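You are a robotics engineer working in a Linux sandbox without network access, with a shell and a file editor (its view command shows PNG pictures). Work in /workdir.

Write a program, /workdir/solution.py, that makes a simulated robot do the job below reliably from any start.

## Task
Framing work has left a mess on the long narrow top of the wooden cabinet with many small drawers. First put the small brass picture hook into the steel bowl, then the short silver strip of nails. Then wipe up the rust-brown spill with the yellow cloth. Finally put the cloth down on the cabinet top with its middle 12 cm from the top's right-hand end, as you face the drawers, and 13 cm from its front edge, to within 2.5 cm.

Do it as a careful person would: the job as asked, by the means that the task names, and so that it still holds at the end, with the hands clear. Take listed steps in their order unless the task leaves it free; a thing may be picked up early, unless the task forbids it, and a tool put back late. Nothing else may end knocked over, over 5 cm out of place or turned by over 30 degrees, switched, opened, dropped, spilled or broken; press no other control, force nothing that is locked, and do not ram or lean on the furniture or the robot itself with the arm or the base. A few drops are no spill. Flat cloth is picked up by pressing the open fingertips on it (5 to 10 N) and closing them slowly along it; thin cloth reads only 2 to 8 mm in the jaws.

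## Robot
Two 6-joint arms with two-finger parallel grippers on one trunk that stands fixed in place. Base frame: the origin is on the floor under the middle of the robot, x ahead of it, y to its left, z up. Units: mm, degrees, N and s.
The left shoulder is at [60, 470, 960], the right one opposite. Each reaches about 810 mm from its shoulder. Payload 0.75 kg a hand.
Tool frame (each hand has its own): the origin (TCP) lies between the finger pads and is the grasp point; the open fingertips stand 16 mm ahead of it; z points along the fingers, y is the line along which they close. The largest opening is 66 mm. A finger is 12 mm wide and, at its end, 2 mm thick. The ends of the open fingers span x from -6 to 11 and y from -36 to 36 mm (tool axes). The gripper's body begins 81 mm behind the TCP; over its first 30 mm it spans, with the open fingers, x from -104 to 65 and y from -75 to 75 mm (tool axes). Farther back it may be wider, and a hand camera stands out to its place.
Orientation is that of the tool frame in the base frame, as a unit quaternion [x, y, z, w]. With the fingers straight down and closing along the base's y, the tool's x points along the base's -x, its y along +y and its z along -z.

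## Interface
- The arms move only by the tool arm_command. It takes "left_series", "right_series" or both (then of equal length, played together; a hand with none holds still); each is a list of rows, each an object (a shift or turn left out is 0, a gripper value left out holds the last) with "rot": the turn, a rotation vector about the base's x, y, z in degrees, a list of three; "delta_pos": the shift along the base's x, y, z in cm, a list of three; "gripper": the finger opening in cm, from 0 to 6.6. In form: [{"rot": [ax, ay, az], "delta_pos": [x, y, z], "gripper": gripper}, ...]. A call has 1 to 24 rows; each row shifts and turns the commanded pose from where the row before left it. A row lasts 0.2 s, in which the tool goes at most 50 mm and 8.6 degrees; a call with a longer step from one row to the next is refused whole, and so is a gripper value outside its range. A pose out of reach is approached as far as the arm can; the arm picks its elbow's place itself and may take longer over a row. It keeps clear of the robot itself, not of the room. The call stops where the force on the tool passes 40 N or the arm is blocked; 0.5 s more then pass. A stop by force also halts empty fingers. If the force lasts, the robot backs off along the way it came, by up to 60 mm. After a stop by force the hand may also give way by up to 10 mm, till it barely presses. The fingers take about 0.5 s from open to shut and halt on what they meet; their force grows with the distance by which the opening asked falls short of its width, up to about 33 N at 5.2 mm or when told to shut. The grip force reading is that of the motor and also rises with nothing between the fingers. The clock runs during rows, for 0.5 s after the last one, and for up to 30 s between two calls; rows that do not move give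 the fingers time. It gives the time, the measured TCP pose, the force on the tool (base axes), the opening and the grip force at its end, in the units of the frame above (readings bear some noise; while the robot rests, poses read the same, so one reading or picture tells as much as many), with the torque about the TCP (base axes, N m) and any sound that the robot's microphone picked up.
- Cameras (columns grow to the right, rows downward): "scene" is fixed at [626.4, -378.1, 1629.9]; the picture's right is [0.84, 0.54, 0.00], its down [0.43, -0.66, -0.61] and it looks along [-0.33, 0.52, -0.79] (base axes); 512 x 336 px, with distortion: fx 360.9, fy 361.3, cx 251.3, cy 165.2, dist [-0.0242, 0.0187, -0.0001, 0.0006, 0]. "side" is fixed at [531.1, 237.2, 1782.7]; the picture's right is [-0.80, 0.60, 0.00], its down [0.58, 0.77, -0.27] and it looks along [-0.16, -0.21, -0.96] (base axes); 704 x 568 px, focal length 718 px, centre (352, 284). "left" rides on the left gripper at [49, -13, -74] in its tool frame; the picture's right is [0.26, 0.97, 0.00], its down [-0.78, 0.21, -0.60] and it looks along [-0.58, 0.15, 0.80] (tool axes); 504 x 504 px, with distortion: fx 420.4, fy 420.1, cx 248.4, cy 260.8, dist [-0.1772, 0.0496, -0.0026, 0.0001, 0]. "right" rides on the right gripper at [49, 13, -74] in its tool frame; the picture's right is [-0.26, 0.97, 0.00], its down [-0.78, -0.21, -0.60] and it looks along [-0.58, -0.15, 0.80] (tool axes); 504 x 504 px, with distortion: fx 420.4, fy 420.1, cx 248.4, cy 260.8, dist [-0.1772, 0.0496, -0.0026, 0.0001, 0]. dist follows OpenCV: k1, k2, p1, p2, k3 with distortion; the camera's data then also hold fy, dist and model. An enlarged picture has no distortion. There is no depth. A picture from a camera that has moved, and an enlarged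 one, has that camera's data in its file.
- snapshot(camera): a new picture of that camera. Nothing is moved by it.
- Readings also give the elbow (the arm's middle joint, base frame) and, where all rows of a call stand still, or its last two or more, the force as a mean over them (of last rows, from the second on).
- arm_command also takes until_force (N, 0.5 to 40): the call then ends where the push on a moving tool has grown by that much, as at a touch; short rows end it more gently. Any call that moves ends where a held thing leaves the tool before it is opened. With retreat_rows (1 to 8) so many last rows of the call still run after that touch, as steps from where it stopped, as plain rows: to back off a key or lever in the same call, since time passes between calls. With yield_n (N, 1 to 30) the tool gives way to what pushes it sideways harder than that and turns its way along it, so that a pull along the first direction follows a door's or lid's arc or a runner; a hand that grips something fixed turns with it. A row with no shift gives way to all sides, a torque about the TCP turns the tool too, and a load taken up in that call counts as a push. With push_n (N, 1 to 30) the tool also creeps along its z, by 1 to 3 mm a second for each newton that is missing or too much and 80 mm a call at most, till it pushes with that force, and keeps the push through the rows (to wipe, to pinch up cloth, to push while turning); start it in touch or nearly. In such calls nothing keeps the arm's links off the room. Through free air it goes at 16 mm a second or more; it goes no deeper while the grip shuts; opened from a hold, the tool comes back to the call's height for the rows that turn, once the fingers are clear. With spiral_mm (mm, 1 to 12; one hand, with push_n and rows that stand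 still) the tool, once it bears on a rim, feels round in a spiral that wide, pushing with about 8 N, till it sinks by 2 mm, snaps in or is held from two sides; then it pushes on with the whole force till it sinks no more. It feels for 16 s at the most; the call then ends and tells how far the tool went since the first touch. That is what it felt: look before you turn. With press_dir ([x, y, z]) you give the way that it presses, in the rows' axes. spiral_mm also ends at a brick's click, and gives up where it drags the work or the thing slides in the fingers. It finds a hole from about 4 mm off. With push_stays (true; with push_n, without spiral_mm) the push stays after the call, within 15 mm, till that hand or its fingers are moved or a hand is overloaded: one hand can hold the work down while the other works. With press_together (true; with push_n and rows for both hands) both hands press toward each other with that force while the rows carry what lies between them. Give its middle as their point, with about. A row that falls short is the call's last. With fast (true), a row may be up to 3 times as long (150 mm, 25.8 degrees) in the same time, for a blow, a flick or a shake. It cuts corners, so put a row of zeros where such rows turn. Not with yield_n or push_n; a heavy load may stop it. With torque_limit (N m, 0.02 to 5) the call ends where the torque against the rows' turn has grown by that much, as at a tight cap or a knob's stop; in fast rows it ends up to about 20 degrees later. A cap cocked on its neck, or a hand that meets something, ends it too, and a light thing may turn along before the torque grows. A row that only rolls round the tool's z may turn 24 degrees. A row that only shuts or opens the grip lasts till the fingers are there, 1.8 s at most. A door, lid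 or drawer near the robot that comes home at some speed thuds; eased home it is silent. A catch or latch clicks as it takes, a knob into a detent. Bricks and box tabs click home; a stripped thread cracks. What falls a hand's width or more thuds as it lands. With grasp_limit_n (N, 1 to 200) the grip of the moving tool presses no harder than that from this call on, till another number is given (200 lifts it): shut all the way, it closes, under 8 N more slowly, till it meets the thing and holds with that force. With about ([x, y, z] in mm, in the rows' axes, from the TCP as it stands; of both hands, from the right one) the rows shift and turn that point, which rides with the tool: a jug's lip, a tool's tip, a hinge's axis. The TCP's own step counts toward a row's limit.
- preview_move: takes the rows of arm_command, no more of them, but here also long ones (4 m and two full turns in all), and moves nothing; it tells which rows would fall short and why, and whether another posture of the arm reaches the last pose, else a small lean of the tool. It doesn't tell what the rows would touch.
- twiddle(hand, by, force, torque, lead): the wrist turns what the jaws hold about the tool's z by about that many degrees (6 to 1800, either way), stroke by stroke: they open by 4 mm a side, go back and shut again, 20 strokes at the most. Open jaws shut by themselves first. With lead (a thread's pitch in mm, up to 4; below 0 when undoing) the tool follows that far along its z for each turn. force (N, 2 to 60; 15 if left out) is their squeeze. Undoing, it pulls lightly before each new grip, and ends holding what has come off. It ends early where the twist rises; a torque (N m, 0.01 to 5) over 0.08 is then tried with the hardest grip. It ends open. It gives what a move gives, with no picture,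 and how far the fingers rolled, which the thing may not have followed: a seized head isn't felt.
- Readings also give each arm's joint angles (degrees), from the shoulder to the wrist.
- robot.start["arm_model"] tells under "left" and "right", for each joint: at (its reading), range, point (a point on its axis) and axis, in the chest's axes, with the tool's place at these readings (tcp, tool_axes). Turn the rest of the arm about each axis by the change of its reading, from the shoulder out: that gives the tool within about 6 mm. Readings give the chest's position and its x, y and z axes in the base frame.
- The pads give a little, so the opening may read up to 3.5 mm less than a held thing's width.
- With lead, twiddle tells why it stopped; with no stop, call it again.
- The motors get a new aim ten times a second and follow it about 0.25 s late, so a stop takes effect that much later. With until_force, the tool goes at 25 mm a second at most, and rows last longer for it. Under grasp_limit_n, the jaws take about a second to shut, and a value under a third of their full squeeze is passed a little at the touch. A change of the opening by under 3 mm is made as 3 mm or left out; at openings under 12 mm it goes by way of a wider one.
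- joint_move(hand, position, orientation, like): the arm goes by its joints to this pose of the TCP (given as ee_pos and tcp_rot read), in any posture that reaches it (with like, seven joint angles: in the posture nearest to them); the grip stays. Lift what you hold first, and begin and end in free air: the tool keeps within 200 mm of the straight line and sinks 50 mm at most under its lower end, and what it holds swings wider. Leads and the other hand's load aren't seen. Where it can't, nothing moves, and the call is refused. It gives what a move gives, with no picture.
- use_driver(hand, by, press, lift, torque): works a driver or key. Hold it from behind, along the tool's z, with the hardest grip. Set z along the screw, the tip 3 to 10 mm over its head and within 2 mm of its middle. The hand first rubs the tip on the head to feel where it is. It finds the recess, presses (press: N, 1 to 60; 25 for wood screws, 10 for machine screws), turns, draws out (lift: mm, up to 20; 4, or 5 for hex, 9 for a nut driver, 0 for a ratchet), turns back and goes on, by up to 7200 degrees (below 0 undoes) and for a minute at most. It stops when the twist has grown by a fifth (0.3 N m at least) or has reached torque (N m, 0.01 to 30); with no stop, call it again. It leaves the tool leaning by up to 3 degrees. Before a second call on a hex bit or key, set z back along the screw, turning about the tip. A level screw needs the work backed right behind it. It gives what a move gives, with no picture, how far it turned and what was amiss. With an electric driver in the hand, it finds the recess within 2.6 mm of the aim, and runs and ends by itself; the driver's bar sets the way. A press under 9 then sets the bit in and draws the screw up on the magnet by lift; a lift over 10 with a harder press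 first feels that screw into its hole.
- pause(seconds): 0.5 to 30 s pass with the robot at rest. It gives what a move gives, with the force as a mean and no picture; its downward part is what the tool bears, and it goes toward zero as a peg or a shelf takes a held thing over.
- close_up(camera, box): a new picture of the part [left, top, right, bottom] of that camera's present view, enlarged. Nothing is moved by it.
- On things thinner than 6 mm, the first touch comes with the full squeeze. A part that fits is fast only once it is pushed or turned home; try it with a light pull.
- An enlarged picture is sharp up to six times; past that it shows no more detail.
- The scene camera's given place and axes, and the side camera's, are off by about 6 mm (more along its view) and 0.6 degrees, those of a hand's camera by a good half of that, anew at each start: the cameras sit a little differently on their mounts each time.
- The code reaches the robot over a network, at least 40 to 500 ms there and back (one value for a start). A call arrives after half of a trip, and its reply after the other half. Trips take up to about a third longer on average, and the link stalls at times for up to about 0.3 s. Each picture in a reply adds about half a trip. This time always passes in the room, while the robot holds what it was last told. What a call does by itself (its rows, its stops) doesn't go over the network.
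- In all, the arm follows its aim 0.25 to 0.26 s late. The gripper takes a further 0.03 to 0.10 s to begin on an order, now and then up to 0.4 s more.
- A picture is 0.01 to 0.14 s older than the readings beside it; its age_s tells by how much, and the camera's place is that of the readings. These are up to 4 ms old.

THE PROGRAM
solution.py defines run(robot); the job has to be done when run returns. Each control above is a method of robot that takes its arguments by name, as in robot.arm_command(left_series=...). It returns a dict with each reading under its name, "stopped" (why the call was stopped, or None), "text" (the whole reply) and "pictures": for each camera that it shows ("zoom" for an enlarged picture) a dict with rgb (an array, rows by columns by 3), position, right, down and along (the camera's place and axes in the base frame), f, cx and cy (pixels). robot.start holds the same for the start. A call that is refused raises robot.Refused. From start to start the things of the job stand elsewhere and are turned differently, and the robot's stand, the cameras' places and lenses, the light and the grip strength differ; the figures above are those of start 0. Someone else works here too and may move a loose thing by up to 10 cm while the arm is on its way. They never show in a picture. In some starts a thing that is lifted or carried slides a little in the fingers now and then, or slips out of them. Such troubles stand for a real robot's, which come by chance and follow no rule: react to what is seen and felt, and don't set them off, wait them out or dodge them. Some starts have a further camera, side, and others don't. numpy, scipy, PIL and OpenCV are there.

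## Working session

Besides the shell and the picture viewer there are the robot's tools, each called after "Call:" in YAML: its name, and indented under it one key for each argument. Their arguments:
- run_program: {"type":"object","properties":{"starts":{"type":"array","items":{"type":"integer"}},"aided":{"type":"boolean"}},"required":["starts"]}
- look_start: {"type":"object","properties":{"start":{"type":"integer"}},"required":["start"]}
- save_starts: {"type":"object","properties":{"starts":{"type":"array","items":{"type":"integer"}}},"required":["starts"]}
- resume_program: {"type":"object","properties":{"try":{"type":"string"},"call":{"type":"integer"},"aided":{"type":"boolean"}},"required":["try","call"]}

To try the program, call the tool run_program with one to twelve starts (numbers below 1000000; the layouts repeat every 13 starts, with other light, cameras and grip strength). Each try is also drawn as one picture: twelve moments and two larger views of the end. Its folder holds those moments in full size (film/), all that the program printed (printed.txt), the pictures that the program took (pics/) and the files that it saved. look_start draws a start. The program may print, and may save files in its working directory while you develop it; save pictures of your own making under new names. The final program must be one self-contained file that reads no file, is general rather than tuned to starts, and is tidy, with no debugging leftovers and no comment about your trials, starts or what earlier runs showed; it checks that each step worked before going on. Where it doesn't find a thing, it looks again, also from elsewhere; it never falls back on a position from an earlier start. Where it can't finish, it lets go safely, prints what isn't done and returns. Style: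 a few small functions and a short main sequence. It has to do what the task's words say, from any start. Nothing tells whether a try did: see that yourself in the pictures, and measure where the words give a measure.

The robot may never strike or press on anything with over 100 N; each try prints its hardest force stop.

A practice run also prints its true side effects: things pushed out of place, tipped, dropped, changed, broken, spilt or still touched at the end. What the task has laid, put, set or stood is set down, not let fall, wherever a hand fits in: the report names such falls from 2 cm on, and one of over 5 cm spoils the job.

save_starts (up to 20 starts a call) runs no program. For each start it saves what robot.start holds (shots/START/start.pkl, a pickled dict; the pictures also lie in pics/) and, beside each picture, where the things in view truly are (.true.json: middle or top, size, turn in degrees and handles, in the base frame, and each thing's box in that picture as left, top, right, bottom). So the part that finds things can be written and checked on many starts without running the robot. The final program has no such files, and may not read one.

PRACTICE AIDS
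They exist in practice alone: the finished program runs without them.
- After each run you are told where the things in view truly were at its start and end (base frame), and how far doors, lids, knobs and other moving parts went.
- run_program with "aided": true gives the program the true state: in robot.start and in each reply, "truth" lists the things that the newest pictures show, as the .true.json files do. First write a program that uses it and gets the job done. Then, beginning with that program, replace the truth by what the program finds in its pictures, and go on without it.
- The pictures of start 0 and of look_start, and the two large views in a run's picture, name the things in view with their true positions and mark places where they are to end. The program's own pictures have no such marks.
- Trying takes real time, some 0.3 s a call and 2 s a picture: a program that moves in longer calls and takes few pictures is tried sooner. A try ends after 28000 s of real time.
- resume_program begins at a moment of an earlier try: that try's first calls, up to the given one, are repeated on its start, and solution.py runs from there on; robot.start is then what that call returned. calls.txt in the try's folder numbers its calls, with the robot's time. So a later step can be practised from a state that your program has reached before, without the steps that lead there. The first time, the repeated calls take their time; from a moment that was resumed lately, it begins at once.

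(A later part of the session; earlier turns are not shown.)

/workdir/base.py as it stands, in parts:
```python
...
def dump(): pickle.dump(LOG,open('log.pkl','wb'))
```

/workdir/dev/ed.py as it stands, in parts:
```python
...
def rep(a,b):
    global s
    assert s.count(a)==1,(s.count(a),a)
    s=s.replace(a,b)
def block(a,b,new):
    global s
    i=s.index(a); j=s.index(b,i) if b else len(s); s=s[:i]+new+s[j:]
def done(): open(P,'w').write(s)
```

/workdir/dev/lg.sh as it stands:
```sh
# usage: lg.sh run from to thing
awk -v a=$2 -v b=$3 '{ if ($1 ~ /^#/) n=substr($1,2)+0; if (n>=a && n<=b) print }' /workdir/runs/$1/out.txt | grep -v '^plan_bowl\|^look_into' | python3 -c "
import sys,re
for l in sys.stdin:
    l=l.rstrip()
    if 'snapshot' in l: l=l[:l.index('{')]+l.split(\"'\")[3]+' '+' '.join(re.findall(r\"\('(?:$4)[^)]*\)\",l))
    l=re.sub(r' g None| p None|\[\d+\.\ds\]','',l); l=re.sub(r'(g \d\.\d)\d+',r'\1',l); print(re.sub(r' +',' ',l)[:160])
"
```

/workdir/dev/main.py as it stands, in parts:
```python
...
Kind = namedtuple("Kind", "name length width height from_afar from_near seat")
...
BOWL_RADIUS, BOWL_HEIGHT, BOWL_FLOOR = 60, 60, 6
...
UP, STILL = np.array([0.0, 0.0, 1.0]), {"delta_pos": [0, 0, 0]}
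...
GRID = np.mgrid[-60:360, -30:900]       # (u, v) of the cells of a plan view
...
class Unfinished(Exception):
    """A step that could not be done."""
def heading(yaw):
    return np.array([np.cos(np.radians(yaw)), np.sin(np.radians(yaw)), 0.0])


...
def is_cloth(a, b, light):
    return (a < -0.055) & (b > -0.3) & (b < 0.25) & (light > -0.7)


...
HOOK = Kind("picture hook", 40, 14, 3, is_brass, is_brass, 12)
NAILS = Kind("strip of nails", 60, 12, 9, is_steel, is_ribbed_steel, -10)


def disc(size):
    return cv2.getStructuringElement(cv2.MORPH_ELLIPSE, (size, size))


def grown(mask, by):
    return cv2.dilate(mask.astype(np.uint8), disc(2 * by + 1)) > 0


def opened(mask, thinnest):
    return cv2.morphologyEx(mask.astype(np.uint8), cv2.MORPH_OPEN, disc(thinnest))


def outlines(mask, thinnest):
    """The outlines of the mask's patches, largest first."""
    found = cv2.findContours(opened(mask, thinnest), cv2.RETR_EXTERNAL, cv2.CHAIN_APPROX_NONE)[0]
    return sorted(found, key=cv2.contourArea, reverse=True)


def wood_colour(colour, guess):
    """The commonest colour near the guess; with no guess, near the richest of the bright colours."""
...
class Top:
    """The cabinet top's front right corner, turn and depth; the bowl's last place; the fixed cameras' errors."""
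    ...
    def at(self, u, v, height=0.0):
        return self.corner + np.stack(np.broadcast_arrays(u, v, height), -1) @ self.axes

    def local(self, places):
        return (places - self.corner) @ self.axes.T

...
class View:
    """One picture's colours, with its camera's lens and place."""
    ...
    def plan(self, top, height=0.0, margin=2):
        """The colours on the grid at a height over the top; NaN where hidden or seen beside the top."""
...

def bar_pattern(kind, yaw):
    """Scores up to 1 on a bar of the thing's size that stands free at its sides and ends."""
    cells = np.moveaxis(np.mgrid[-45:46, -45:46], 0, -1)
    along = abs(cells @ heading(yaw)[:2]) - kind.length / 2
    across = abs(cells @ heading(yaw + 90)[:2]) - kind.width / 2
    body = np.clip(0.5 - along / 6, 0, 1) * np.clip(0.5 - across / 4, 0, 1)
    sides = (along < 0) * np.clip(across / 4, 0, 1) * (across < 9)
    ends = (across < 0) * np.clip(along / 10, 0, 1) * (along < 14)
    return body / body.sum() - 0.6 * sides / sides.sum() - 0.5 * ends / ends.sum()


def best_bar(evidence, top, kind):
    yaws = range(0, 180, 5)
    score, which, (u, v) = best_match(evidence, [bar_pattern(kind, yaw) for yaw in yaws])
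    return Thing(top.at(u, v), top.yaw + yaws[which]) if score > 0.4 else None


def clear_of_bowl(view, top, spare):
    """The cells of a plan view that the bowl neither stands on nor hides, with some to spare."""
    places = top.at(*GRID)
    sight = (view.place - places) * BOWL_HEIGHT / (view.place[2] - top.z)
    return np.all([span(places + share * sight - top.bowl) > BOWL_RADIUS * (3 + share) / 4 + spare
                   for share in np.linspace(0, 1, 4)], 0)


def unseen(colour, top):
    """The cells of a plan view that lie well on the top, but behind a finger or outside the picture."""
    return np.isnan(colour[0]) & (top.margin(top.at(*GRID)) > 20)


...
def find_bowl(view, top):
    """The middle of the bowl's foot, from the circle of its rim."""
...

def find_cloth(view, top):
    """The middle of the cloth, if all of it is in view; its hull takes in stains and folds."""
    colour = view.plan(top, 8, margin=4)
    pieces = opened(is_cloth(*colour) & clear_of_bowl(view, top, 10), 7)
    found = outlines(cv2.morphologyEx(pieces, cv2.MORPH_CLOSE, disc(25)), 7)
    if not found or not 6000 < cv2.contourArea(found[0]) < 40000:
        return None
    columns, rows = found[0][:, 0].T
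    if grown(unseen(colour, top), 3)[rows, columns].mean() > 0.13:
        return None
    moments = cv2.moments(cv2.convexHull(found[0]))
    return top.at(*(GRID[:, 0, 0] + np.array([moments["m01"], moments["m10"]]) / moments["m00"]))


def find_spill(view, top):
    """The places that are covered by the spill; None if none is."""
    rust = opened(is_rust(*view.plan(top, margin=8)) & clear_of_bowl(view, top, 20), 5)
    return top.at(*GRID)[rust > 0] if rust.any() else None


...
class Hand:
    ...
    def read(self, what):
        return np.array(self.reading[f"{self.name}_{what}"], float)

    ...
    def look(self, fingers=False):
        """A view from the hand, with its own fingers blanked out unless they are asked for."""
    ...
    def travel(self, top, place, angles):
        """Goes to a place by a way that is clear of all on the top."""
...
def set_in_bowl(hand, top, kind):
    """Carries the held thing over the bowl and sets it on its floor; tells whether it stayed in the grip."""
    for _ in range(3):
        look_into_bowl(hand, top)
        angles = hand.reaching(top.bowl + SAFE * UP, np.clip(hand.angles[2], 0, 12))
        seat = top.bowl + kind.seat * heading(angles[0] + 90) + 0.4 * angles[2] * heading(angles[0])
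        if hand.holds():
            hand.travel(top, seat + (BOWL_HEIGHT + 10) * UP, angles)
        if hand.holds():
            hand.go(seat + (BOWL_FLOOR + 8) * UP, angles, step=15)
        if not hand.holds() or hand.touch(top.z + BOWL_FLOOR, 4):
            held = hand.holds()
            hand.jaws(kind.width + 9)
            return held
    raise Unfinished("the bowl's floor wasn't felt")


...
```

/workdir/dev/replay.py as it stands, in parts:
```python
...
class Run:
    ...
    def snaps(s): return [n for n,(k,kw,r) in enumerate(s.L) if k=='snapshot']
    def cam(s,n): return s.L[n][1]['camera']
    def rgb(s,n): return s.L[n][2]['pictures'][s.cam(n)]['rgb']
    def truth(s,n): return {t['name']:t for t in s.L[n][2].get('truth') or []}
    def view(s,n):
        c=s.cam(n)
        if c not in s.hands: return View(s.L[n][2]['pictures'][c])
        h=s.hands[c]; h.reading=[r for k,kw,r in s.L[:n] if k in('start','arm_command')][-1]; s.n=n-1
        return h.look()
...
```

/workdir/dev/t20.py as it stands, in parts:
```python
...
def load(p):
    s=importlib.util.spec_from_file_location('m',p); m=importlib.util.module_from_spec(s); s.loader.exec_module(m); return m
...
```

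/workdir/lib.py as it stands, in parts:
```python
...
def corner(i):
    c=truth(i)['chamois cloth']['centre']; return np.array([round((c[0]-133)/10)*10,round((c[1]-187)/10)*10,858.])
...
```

```bash
cd /workdir && sh dev/lg.sh 027_start202 90 130 'cham' | grep -v ' r n5 d' | cut -c1-150; cat dev/t6.py; cat dev/replay.py replay.py 2>/dev/null | head -40
```

```text
 #90 snapshot left ('chamo', [493.0, -173.0, 859.0], None, None)
0.68 find_bowl (View) => [452.3 224.1 853.7] 
0.73 lies_in_bowl (View, strip) => True 
put_in_bowl (left, strip) => None 
 #91 t128.2 l n7 d [-104.7 -126.5 120.4] -> [ 319.5 114.2 1097.5] [-15.3 -0.1 9.1] F [-10 14 -11] w 66.0
 #92 snapshot left ('chamo', [493.0, -173.0, 859.0], None, None)
0.00 find_spill (View) => arr(2068, 3) mean [518.4 14.5 853.7] 
search (left, spill, find_spill) => arr(2068, 3) mean [518.4 14.5 853.7] 
 #93 snapshot right ('chamo', [493.0, -173.0, 859.0], None, None)
0.00 find_cloth (View) => [ 480.9 -198.9 853.7] 
 #94 t131.6 r n8 d [ 169.4 -0.4 -160.5] -> [ 477.9 -200.9 957.4] [46.8 1.3 40.4] F [1 0 6] w 66.0
 #95 t132.8 r n3 d [ 2.9 2.2 -68.6] -> [ 482.3 -201.1 891.4] [46.3 0.1 40.2] F [1 0 6] w 66.0
 #96 t133.6 r n1 d [ -1.3 2.1 -27.7] -> [ 480.7 -199.2 863.5] [46.7 0.1 40. ] F [2 0 6] w 66.0
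 #97 t135.7 r n8 d [0 0 0] p 6 -> [ 482.7 -197.5 859.7] [45.9 -0. 41.1] F [ 0 -1 12] w 66.0
 #98 t137.9 r n8 d [0 0 0] p 6 -> [ 482.7 -197.5 859.7] [46. 0. 41.] F [-1 -2 9] w 66.0
 #100 t141.3 r n6 d [ 0.4 -1.4 -0.4] p 7 -> [ 484.4 -197.2 868. ] [46.4 11.5 41.6] F [-8 -2 12] w 65.8
 #107 t152.7 r n6 d [-0.2 0.4 -0.4] p 7 -> [ 478.1 -196.6 859.4] [46.4 1.1 40.6] F [-6 -4 10] w 65.6
 #109 t162.7 r n14 d [0 0 0] g 0.0 p 6 -> [ 480.2 -194.4 859.3] [46.8 0.8 40.8] F [-3 0 12] w 4.2
pinch_cloth (right, [46.6 0. 40. ]) => None 
plan_strokes (right, arr(2068, 3) mean [518.4 14.5 853.7]) => ([578.3 -0.5 0. ], [502.3 71.5 0. ], [489.3 57.7 0. ], [565.3 -14.2 0. ], [552.3 -28. 0.
 #110 t168.1 r n24 d [ 22. 265.9 0. ] p 5 -> [507.6 64.1 857.1] [46.6 0.7 40.4] F [-13 -19 7] w 2.2
 #111 t173.5 r n24 d [-20. -59.2 0. ] p 5 -> [475.9 19.5 856.9] [47.2 1.1 41.1] F [ 6 14 11] w 2.2
 #112 t178.4 r n21 d [ 2.6 -251.6 0. ] p 5 -> [ 488.7 -235.5 860.4] [46.8 0.5 41.4] F [ 9 8 10] w 2.2
slide (right, ([578.3 -0.5 0. ], [502.3 71.5 0. ], [489.3 57.7 0. ], [565.3 -14.2 0. ], [552.3 -28. 0. ], [476.3 44. 0. ], [463.3 30.2 0. ], [539.3 -4
 #113 snapshot left ('chamo', [499.0, -221.0, 867.0], None, None)
0.00 find_spill (View) => None 
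wipe_up (right, left) => None 
 #114 t179.6 r n1 d [-0.2 5. 0. ] p 5 -> [ 488.5 -236.1 860.4] [46.4 0.6 41.2] F [ 3 0 12] w 2.2
slide (right, ([ 488.5 -230.6 858.3])) => True 
 #115 t180.4 r n1 d [0. 5.5 0. ] p 5 -> [ 488.6 -236.1 860.2] [46. 0.4 41.1] F [-1 -5 12] w 2.2
slide (right, ([ 488.5 -230.6 858.3])) => True 
 #116 t182.9 r n8 d [0 0 0] g 6.6 p 4 -> [ 487.7 -235.3 859.9] [45.6 1. 40.7] F [-4 -3 9] w 65.0
 #117 t184.3 r n4 d [ 0. 0. 93.8] -> [ 479.6 -235.7 923.2] [46.8 2. 37.3] F [ 1 0 -9] w 65.6
 #118 t185.3 r n2 d [ 0. 0. 30.5] -> [ 481.1 -235. 953.6] [46.9 2.1 37.2] F [ 2 0 -8] w 65.6
 #119 t187.6 r n8 d [-159.4 42.1 161. ] -> [ 323.4 -199.5 1129.5] [15.8 -1.5 10.5] F [ -8 -10 -10] w 65.6
 #120 snapshot right ('chamo', [495.0, -223.0, 864.0], None, None)
0.00 find_cloth (View) => [ 480.1 -252.5 853.7] 
search (right, cloth, find_cloth) => [ 480.1 -252.5 853.7] 
lay_cloth (right) => None 
exec(open('dev/replay.py').read())
import sys
ims=[]
for a in sys.argv[1:]:
    d,ns=a.split(':'); R=Run(d); R.top.bowl=np.array([500,280,858])
    for n in map(int,ns.split(',')):
        if n<0: n=R.snaps()[n]
        t=R.truth(n).get('chamois cloth')
        v=R.view(n); v2=R.view(n); v2.colour=np.float32(R.rgb(n)); im=np.uint8(np.nan_to_num(np.moveaxis(v2.plan(R.top,1,-30),0,-1))).copy()
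        c=v.plan(R.top,2,4); pieces=opened(is_cloth(*c)&clear_of_bowl(v,R.top,10),7); cv2.drawContours(im,outlines(pieces,1),-1,(255,0,0),1); f=outlines(cv2.morphologyEx(pieces, cv2.MORPH_CLOSE, disc(25)), 7); cv2.drawContours(im,[cv2.convexHull(f[0])],-1,(255,255,255),1); m=find_cloth(v,R.top)
        if t:
            p=(t['centre']-corner(R.i%13))[:2]; print(d,n,None if m is None else R.top.local(m)[:2]-p); p=p+(60,30); cv2.circle(im,(int(p[1]),int(p[0])),3,(0,0,255),-1)
        cv2.rectangle(im,(30,60),(900,60+int(R.top.depth)),(0,255,0),1)
        ims.append(label(im[30:350,:320],f'{d[9:]} {n}'))
save('v/a.png',grid(ims,min(5,len(ims))))
import sys; sys.path.insert(0,'/workdir')
from lib import *
import os; exec(open("/workdir/dev/main.py").read())
np.set_printoptions(precision=1,suppress=True,linewidth=220)
class Run:
    def __init__(s,d,do=True):
        s.L=pickle.load(open(f'/workdir/runs/{d}/log.pkl','rb')); s.start=s.L[0][2]; s.n=0; s.i=int(d.split('start')[1]); s.d=d
        s.hands={h:Hand(s,h) for h in('left','right')}
        if do: s.top=survey(s,[s.hands['right'],s.hands['left']]); s.after=s.n
    def arm_command(s,**k):
        s.n+=1
        while s.L[s.n][0]!='arm_command': s.n+=1
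        return s.L[s.n][2]
    def snapshot(s,camera):
        s.n+=1
        while s.L[s.n][0]!='snapshot': s.n+=1
        return s.L[s.n][2]
    def snaps(s): return [n for n,(k,kw,r) in enumerate(s.L) if k=='snapshot']
    def cam(s,n): return s.L[n][1]['camera']
    def rgb(s,n): return s.L[n][2]['pictures'][s.cam(n)]['rgb']
    def truth(s,n): return {t['name']:t for t in s.L[n][2].get('truth') or []}
    def view(s,n):
        c=s.cam(n)
        if c not in s.hands: return View(s.L[n][2]['pictures'][c])
        h=s.hands[c]; h.reading=[r for k,kw,r in s.L[:n] if k in('start','arm_command')][-1]; s.n=n-1
        return h.look()
def label(im,t):
    im=np.ascontiguousarray(im); cv2.putText(im,str(t),(5,18),0,0.6,(0,255,0),2); return im
def false(colour):
    a,b,l=colour; s=a+b; im=np.zeros(a.shape+(3,),np.uint8)+60
    for th,col in ((-0.2,(0,0,200)),(-0.3,(0,200,200)),(-0.4,(0,200,0)),(-0.5,(255,255,255))): im[s<th]=col
    im[is_brass(a,b,l)]=(255,160,0); im[np.isnan(a)]=(90,0,0); return im
```

```bash
cd /workdir && python3 dev/t6.py 027_start202:7,9,11,93,120 && python3 - <<'E'
import cv2,pickle,numpy as np
L=pickle.load(open('/workdir/runs/027_start202/log.pkl','rb'))
a=cv2.imread('/workdir/v/a.png')
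b=np.hstack([L[n][2]['pictures']['right']['rgb'][...,::-1] for n in (93,120)]); b=np.pad(b,((0,0),(0,a.shape[1]-b.shape[1]),(0,0)))
cv2.imwrite('/workdir/v/a.png',np.vstack([a,b]))
E
grep -A3 '^survey' runs/027_start202/out.txt
```

```text
survey (_Proxy, (right, left)) => Top([ 353.2 -357.5  853.7] -0.8 261.7) [2.4s]
    right [-6.5 -2.6 -6.1  2.8 -2.3 -1.5] [-3.1  2.6 16. ] [ 31.2  51.9 516.5]
    left [ 5.1  0.7  6.   3.6 -0.8 -3.4] [ 3.2 -5.2 16. ] [ 33.1  53.6 480.2]
  #25 snapshot {'camera': 'left'} [('pictu', [394.0, 68.0, 865.0], -129.0, 0), ('weigh', [442.0, 223.0, 888.0], -142.0, 0), ('nail ', [444.0, -68.0, 863.0], -5.0, 0), ('chamo', [493.0, -173.0, 859.0], None, None)]Traceback (most recent call last):
  File "/workdir/dev/t6.py", line 9, in <module>
    v=R.view(n); v2=R.view(n); v2.colour=np.float32(R.rgb(n)); im=np.uint8(np.nan_to_num(np.moveaxis(v2.plan(R.top,1,-30),0,-1))).copy()
  File "<string>", line 23, in view
  File "<string>", line 19, in cam
KeyError: 'camera'
```

```bash
cd /workdir && python3 dev/t6.py 027_start202:8,10,12,93,120 && python3 - <<'E'
import cv2,pickle,numpy as np
L=pickle.load(open('/workdir/runs/027_start202/log.pkl','rb'))
a=cv2.imread('/workdir/v/a.png')
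b=np.hstack([L[n][2]['pictures']['right']['rgb'][...,::-1] for n in (93,120)]); b=np.pad(b,((0,0),(0,a.shape[1]-b.shape[1]),(0,0)))
cv2.imwrite('/workdir/v/a.png',np.vstack([a,b]))
E
```

```text
027_start202 8 [-3.4  2.4]
027_start202 10 [-1.1 -1.3]
027_start202 12 [-1.9  0. ]
027_start202 93 None
027_start202 120 [ -9.6 -30.2]
```

View /workdir/v/a.png

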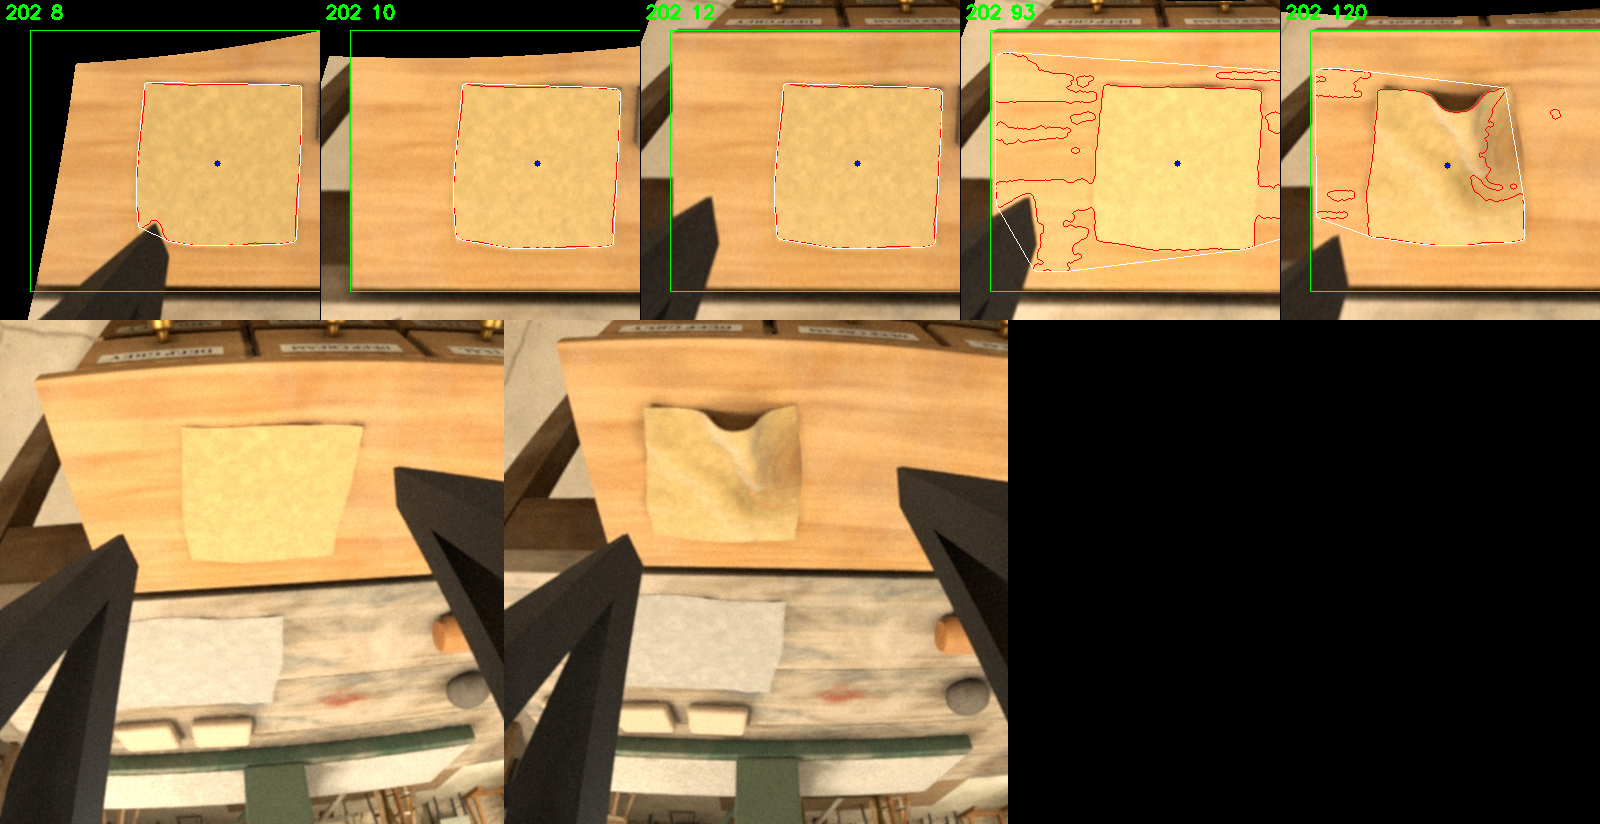

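```bash
cd /workdir && cat > dev/c1.py <<'E'
exec(open('dev/replay.py').read())
import glob,sys
from multiprocessing import Pool
def one(d):
    d=d.split('/')[-1]; out=[]
    try: R=Run(d)
    except Exception as e: return []
    bowl=None
    for n in R.snaps():
        T=R.truth(n)
        if 'weighing bowl' in T: bowl=np.array(T['weighing bowl']['centre'])
        if n<=R.after or R.cam(n)=='left' or 'chamois cloth' not in T or bowl is None: continue
        if R.cam(n)!='right': continue
        v=R.view(n); t=T['chamois cloth']; c=corner(R.i%13)
        top=Top(*R.top.corner,R.top.yaw,R.top.depth); top.bowl=np.r_[bowl[:2],top.z]
        out.append((d,n,np.float16(v.colour),{k:getattr(v,k) for k in('focal','centre','dist','place','axes','wood')},(*top.corner,top.yaw,top.depth),top.bowl,(t['centre']-c)[:2],R.rgb(n)))
    return out
ds=[d for r in('018','022','023','026','027') for d in sorted(glob.glob(f'/workdir/runs/{r}_start*'))]
with Pool(4) as p: D=sum(p.map(one,ds),[])
pickle.dump(D,open('/tmp/cloth.pkl','wb')); print(len(D))
E
nproc; time python3 dev/c1.py
cat > dev/c2.py <<'E'
exec(open('dev/replay.py').read())
D=pickle.load(open('/tmp/cloth.pkl','rb'))
def mk(e):
    v=View.__new__(View); v.colour=np.float32(e[2]); v.__dict__.update(e[3]); top=Top(*e[4]); top.bowl=e[5]; return v,top
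if __name__=='__main__':
  for e in D:
    v,top=mk(e); c=v.plan(top,8,4); d=np.abs(GRID-e[6][:,None,None]).max(0)
    ins,out=(d<55)&~np.isnan(c[0]),(d>100)&(d<150)&~np.isnan(c[0])
    if ins.sum()<100 or out.sum()<100: continue
    m=find_cloth(v,top); err=None if m is None else (top.local(m)[:2]-e[6])
    row=(np.median(c[0][ins]),np.percentile(c[0][out],10),np.median(c[0][out]),np.median(c[1][ins]),np.median(c[1][out]),np.median(c[2][ins]),np.median(c[2][out]))
    sat=(e[7][...,0]>250).mean()
    if sat>0.02 or (err is not None and np.hypot(*err)>9): print(e[0][1:],e[1],'a in/out10/out b l',np.int32(np.array(row)*100),'sat %.2f'%sat,err)
E
python3 dev/c2.py
```

```text
2
97
18_start25 117 a in/out10/out b l [-9 -2  0  0  0 16  3] sat 0.00 [9.4 1.2]
27_start105 119 a in/out10/out b l [-10  -3   0  -3   0  14   0] sat 0.10 [-1. -2.]
27_start202 93 a in/out10/out b l [-15  -8  -1  -2  -1  16   2] sat 0.39 None
27_start202 120 a in/out10/out b l [-9 -4  0 -1  0 11  1] sat 0.13 [ -9.6 -30.2]
real	2m43.628s
user	5m15.726s
sys	0m3.851s
```

```bash
cd /workdir && cp dev/main.py dev/main_027.py && python3 - <<'E'
exec(open('/workdir/dev/ed.py').read())
rep('''NAILS = Kind("strip of nails", 60, 12, 9, is_steel, is_ribbed_steel, -10)
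''','''NAILS = Kind("strip of nails", 60, 12, 9, is_steel, is_ribbed_steel, -10)
CLOTH = Kind("cloth", 156, 156, 8, is_cloth, is_cloth, None)
''')
block('def bar_pattern','def best_bar','''def beyond_bar(offsets, kind, yaw):
    """How far points, given from the middle of a thing, lie beyond its ends and beyond its sides."""
    return (abs(offsets[..., :2] @ heading(yaw)[:2]) - kind.length / 2,
            abs(offsets[..., :2] @ heading(yaw + 90)[:2]) - kind.width / 2)


def bar_pattern(kind, yaw):
    """Scores up to 1 on a bar of the thing's size that stands free at its sides and ends."""
    reach = int(np.hypot(kind.length, kind.width) / 2) + 15
    along, across = beyond_bar(np.mgrid[-reach:reach + 1, -reach:reach + 1].transpose(1, 2, 0), kind, yaw)
    body = np.clip(0.5 - along / 6, 0, 1) * np.clip(0.5 - across / 4, 0, 1)
    sides = (along < 0) * np.clip(across / 4, 0, 1) * (across < 9)
    ends = (across < 0) * np.clip(along / 10, 0, 1) * (along < 14)
    return body / body.sum() - 0.6 * sides / sides.sum() - 0.5 * ends / ends.sum()


''')
block('def find_cloth','def find_spill','''def find_cloth(view, top):
    """The middle of the cloth, if all of it is in view.

    The best fitting square shuts out pale streaks of wood; the hull takes in stains and folds.
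    """
    colour = view.plan(top, CLOTH.height, margin=4)
    evidence = is_cloth(*colour) & clear_of_bowl(view, top, 10)
    square = best_bar(evidence, top, CLOTH)
    if square is None:
        return None
    within = np.maximum(*beyond_bar(top.at(*GRID) - square.place, CLOTH, square.yaw)) < 6
    found = outlines(cv2.morphologyEx(opened(evidence & within, 7), cv2.MORPH_CLOSE, disc(25)), 7)
    if not found or grown(unseen(colour, top), 3)[found[0][:, 0, 1], found[0][:, 0, 0]].mean() > 0.13:
        return None
    moments = cv2.moments(cv2.convexHull(found[0]))
    return top.at(*(GRID[:, 0, 0] + np.array([moments["m01"], moments["m10"]]) / moments["m00"]))


''')
done()
E
cat dev/ed.py; grep -n "def best_bar" -B3 -A5 dev/main.py
cat > dev/c3.py <<'E'
__name__='x'; exec(open('dev/c2.py').read())
import importlib.util,time
def load(p):
    s=importlib.util.spec_from_file_location('m',p); m=importlib.util.module_from_spec(s); s.loader.exec_module(m); return m
A=load('/workdir/dev/main_027.py')
def bright(e,v,g):
    if g==1: return v
    top_r=np.exp(v.wood[0]+v.wood[1]*0+v.wood[2])-2     # wood's red
    rgb=np.clip(e[7]*(g*255/top_r),0,255); logs=np.log(cv2.GaussianBlur(rgb.astype(np.float32),(0,0),1)+2)
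    col=np.dstack([logs[...,0]-logs[...,1],logs[...,1]-logs[...,2],logs[...,1]]); w=wood_colour(col,v.wood+[0,0,np.log(g*255/top_r)])
    v.colour=np.where(np.isnan(v.colour),np.nan,col-w).astype(np.float32); return v
for g in map(float,sys.argv[1:]):
    E=[[],[]]; t=time.time()
    for e in D:
        v,top=mk(e); v=bright(e,v,g); r=[f(v,top) for f in (A.find_cloth,find_cloth)]
        r=[np.full(2,np.nan) if m is None else top.local(m)[:2]-e[6] for m in r]
        for k in (0,1): E[k].append(r[k])
        if g==1 and (np.isnan(r[0][0])!=np.isnan(r[1][0]) or np.hypot(*r[1])>8): print('  ',e[0],e[1],r)
    for k in (0,1):
        x=np.array(E[k]); n=np.hypot(*x.T); print(g,'old new'.split()[k],'none',np.isnan(n).sum(),'mean',np.nanmean(x,0),'pct',np.nanpercentile(n,[50,90,97,100]))
E
time python3 dev/c3.py 1 1.001 1.06
```

```text
P='/workdir/dev/main.py'
s=open(P).read()
def rep(a,b):
    global s
    assert s.count(a)==1,(s.count(a),a)
    s=s.replace(a,b)
def block(a,b,new):
    global s
    i=s.index(a); j=s.index(b,i) if b else len(s); s=s[:i]+new+s[j:]
def done(): open(P,'w').write(s)
249-    return body / body.sum() - 0.6 * sides / sides.sum() - 0.5 * ends / ends.sum()
250-
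251-
252:def best_bar(evidence, top, kind):
253-    yaws = range(0, 180, 5)
254-    score, which, (u, v) = best_match(evidence, [bar_pattern(kind, yaw) for yaw in yaws])
255-    return Thing(top.at(u, v), top.yaw + yaws[which]) if score > 0.4 else None
256-
257-
   027_start202 93 [array([nan, nan]), array([-0.1,  1. ])]
1.0 old none 18 mean [-0.4 -1. ] pct [ 3.5  6.3  7.8 31.7]
1.0 new none 17 mean [-0.3 -0.7] pct [3.3 5.9 7.  7.7]
1.001 old none 13 mean [  3.8 -40. ] pct [ 32.2  62.3 295.9 343.5]
1.001 new none 15 mean [  2.4 -13.8] pct [  4.9  43.1  48.6 269.5]
1.06 old none 48 mean [  5.4 -30.3] pct [ 20.5  72.5 282.8 335.2]
1.06 new none 16 mean [  7.6 -21.9] pct [  9.   51.2  55.4 261.7]
real	6m45.619s
user	6m10.736s
sys	0m38.624s
```

```bash
cd /workdir && cp dev/main.py dev/main_sq.py && python3 - <<'E'
exec(open('/workdir/dev/ed.py').read())
rep('''    evidence = is_cloth(*colour) & clear_of_bowl(view, top, 10)
    square''','''    redness = np.where(is_cloth(*colour) & clear_of_bowl(view, top, 10), colour[0], 0)
    evidence = redness < np.sort(redness, None)[CLOTH.length * CLOTH.width]
    square''')
rep('''    The best fitting square shuts out pale streaks of wood; the hull takes in stains and folds.
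''','''    Bright wood looks yellow too, so only the yellowest cells count, as many as the cloth has, and
    only within the square that fits them best. Their hull takes in stains and folds.
''')
done()
E
sed -i 's/    for e in D:/    for e in (D if g==1 else D[::2]):/; s/        if g==1 and (np.isnan(r\[0\]\[0\])!=np.isnan(r\[1\]\[0\]) or np.hypot(\*r\[1\])>8)/        if (g==1 and np.isnan(r[0][0])!=np.isnan(r[1][0])) or np.hypot(*r[1])>(8 if g==1 else 15)/' dev/c3.py; (python3 dev/c3.py 1 > /tmp/o1 & python3 dev/c3.py 1.001 1.08 > /tmp/o2; wait); cat /tmp/o1 /tmp/o2
```

```text
   027_start202 93 [array([nan, nan]), array([-0.6, -0.6])]
1.0 old none 18 mean [-0.4 -1. ] pct [ 3.5  6.3  7.8 31.7]
1.0 new none 17 mean [-0.4 -0.8] pct [3.3 5.9 7.  7.7]
   018_start28 107 [array([  5.1, -17. ]), array([ 18.4, -34.9])]
   023_start25 113 [array([ -14.3, -167.1]), array([ -19.1, -271.6])]
   023_start25 145 [array([ 9.6, -1.6]), array([ 16.3, -44.4])]
   023_start40 116 [array([ 12.2, -61.1]), array([ -4.4, -14.9])]
   026_start106 132 [array([  8.1, -12.7]), array([ 17.6, -20.5])]
1.001 old none 7 mean [  1.9 -49.2] pct [ 33.1  62.2 305.2 343.5]
1.001 new none 7 mean [  0.8 -10.9] pct [  4.   15.3  45.4 272.2]
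   018_start26 110 [array([  3.3, -16.3]), array([ 14. , -40.4])]
   018_start28 107 [array([11. , -0.9]), array([ 20.5, -35.7])]
   018_start30 109 [array([-12.8, -27.5]), array([ 12.4, -26.2])]
   023_start25 113 [array([nan, nan]), array([ -18.7, -270.6])]
   023_start25 145 [array([nan, nan]), array([ 33.6, -46.8])]
   023_start31 135 [array([19.6, -4.1]), array([ 12.1, -14.6])]
   023_start40 116 [array([ 10.4, -71.3]), array([ -5.4, -17.7])]
   023_start40 141 [array([-10.9, -16.1]), array([ 14.3, -42.5])]
   026_start106 132 [array([ 7.9, -7.4]), array([ 17.9, -20.5])]
   026_start106 156 [array([ 11.1, -25.3]), array([ 23.8, -37.2])]
   027_start208 134 [array([  8.8, -17. ]), array([ 16.4, -35.3])]
1.08 old none 29 mean [  7.2 -54.4] pct [ 20.5 264.2 300.9 327.1]
1.08 new none 7 mean [  3.4 -15.2] pct [  4.8  42.6  54.7 271.2]
```

```bash
cd /workdir && cat > dev/mv.py <<'E'
import glob,pickle,numpy as np,sys
np.set_printoptions(precision=0,suppress=True,linewidth=200)
for run in sys.argv[1:]:
  for d in sorted(glob.glob(f'/workdir/runs/{run}_start*')):
    try: L=pickle.load(open(d+'/log.pkl','rb'))
    except Exception: continue
    seen={}; pos=None
    for n,(k,kw,r) in enumerate(L):
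        if 'left_ee_pos' in r: pos=np.array(r['left_ee_pos']); w=r['left_width']
        for t in r.get('truth') or []:
            nm=t['name'][:4]; p=np.array(t['centre'])
            if nm in('weig','pict','nail'):
                if nm in seen:
                    q,m,hp,hw=seen[nm]
                    if 25<np.linalg.norm(p-q)<105 and abs(p[2]-q[2])<3 and (nm=='weig' or p[2]<868): print(d[-12:],nm,'moved',(p-q)[:2],f'between #{m} and #{n}; hand to thing before',hp-q,'w',hw,'after',pos-q)
                seen[nm]=p,n,pos,w
E
python3 dev/mv.py 016 017 018 019 020 021 022 023 024 026 027
```

```text
Traceback (most recent call last):
  File "/workdir/dev/mv.py", line 11, in <module>
    nm=t['name'][:4]; p=np.array(t['centre'])
                                 ~^^^^^^^^^^
KeyError: 'centre'
```

```bash
cd /workdir && sed -i "s/p=np.array(t\['centre'\])/p=np.array(t.get('centre',[0,0,0]))/" dev/mv.py && python3 dev/mv.py 016 017 018 019 020 021 022 023 024 026 027
```

```text
/018_start24 pict moved [25.  2.] between #27 and #28; hand to thing before [ 15.  23. 110.] w 66.0 after [20. 23. 54.]
/018_start24 pict moved [65.  5.] between #28 and #29; hand to thing before [-5. 21. 54.] w 66.0 after [-5. 21. 52.]
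/018_start25 pict moved [60. -8.] between #33 and #34; hand to thing before [-14.  15. 116.] w 66.0 after [-14.  11.  47.]
/018_start29 weig moved [ 66. -37.] between #27 and #28; hand to thing before [-34. -84.  80.] w 65.7 after [-30. -86.  18.]
/024_start21 weig moved [66.  1.] between #30 and #31; hand to thing before [ -21. -105.   82.] w 65.5 after [ -10. -104.   22.]
027_start105 pict moved [17. 78.] between #33 and #34; hand to thing before [-6. 15. 59.] w 29.8 after [-3. 14. 40.]
027_start118 nail moved [49. -4.] between #62 and #63; hand to thing before [11. 19. 57.] w 29.0 after [ 9. 16. 48.]
027_start118 nail moved [25. -3.] between #63 and #64; hand to thing before [-40.  20.  48.] w 29.0 after [-43.  20.  28.]
027_start204 pict moved [ 47. -14.] between #27 and #28; hand to thing before [-17.  -0. 108.] w 65.9 after [-11.  -6.  44.]
027_start204 pict moved [ 45. -14.] between #28 and #29; hand to thing before [-58.   8.  44.] w 65.9 after [-59.   8.  41.]
027_start207 nail moved [14. 24.] between #63 and #64; hand to thing before [-23. -22.  50.] w 66.0 after [-23. -21.  48.]
027_start208 nail moved [81. -4.] between #59 and #60; hand to thing before [ 7.  9. 50.] w 30.0 after [ 5.  3. 31.]
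027_start209 pict moved [-3. 48.] between #30 and #31; hand to thing before [ -8.   8. 119.] w 66.0 after [-2.  7. 60.]
027_start209 pict moved [-2. 51.] between #31 and #32; hand to thing before [  1. -41.  60.] w 66.0 after [  0. -40.  58.]
```

```bash
cd /workdir && cp dev/main.py dev/main_028.py && python3 - <<'E'
exec(open('/workdir/dev/ed.py').read())
rep('''            hand.travel(top, seat + (BOWL_HEIGHT + 10) * UP, angles)
''','''            hand.travel(top, seat + (BOWL_HEIGHT + 10) * UP, angles)
            seen = find_bowl(hand.look(), top)
''')
done()
E
cat > dev/inj3.py <<'E'

def wipe_up(*a): raise Unfinished('test')
E
cat dev/main.py dev/trace.py dev/inj3.py > solution.py && python3 -c "import solution"; cat dev/t10.py
```

```text
exec(open('dev/replay.py').read())
import sys,re
ims=[]
for a in sys.argv[1:]:
    d,ns=a.split(':'); R=Run(d)
    for n in map(int,ns.split(',')):
        v=R.view(n); ims+=[label(cv2.resize(R.rgb(n),(300,300),interpolation=cv2.INTER_AREA),f'{d[9:]} {n}'),cv2.resize(false(np.moveaxis(v.colour,-1,0)),(300,300),interpolation=cv2.INTER_AREA)]
save('v/a.png',grid(ims,4))
```

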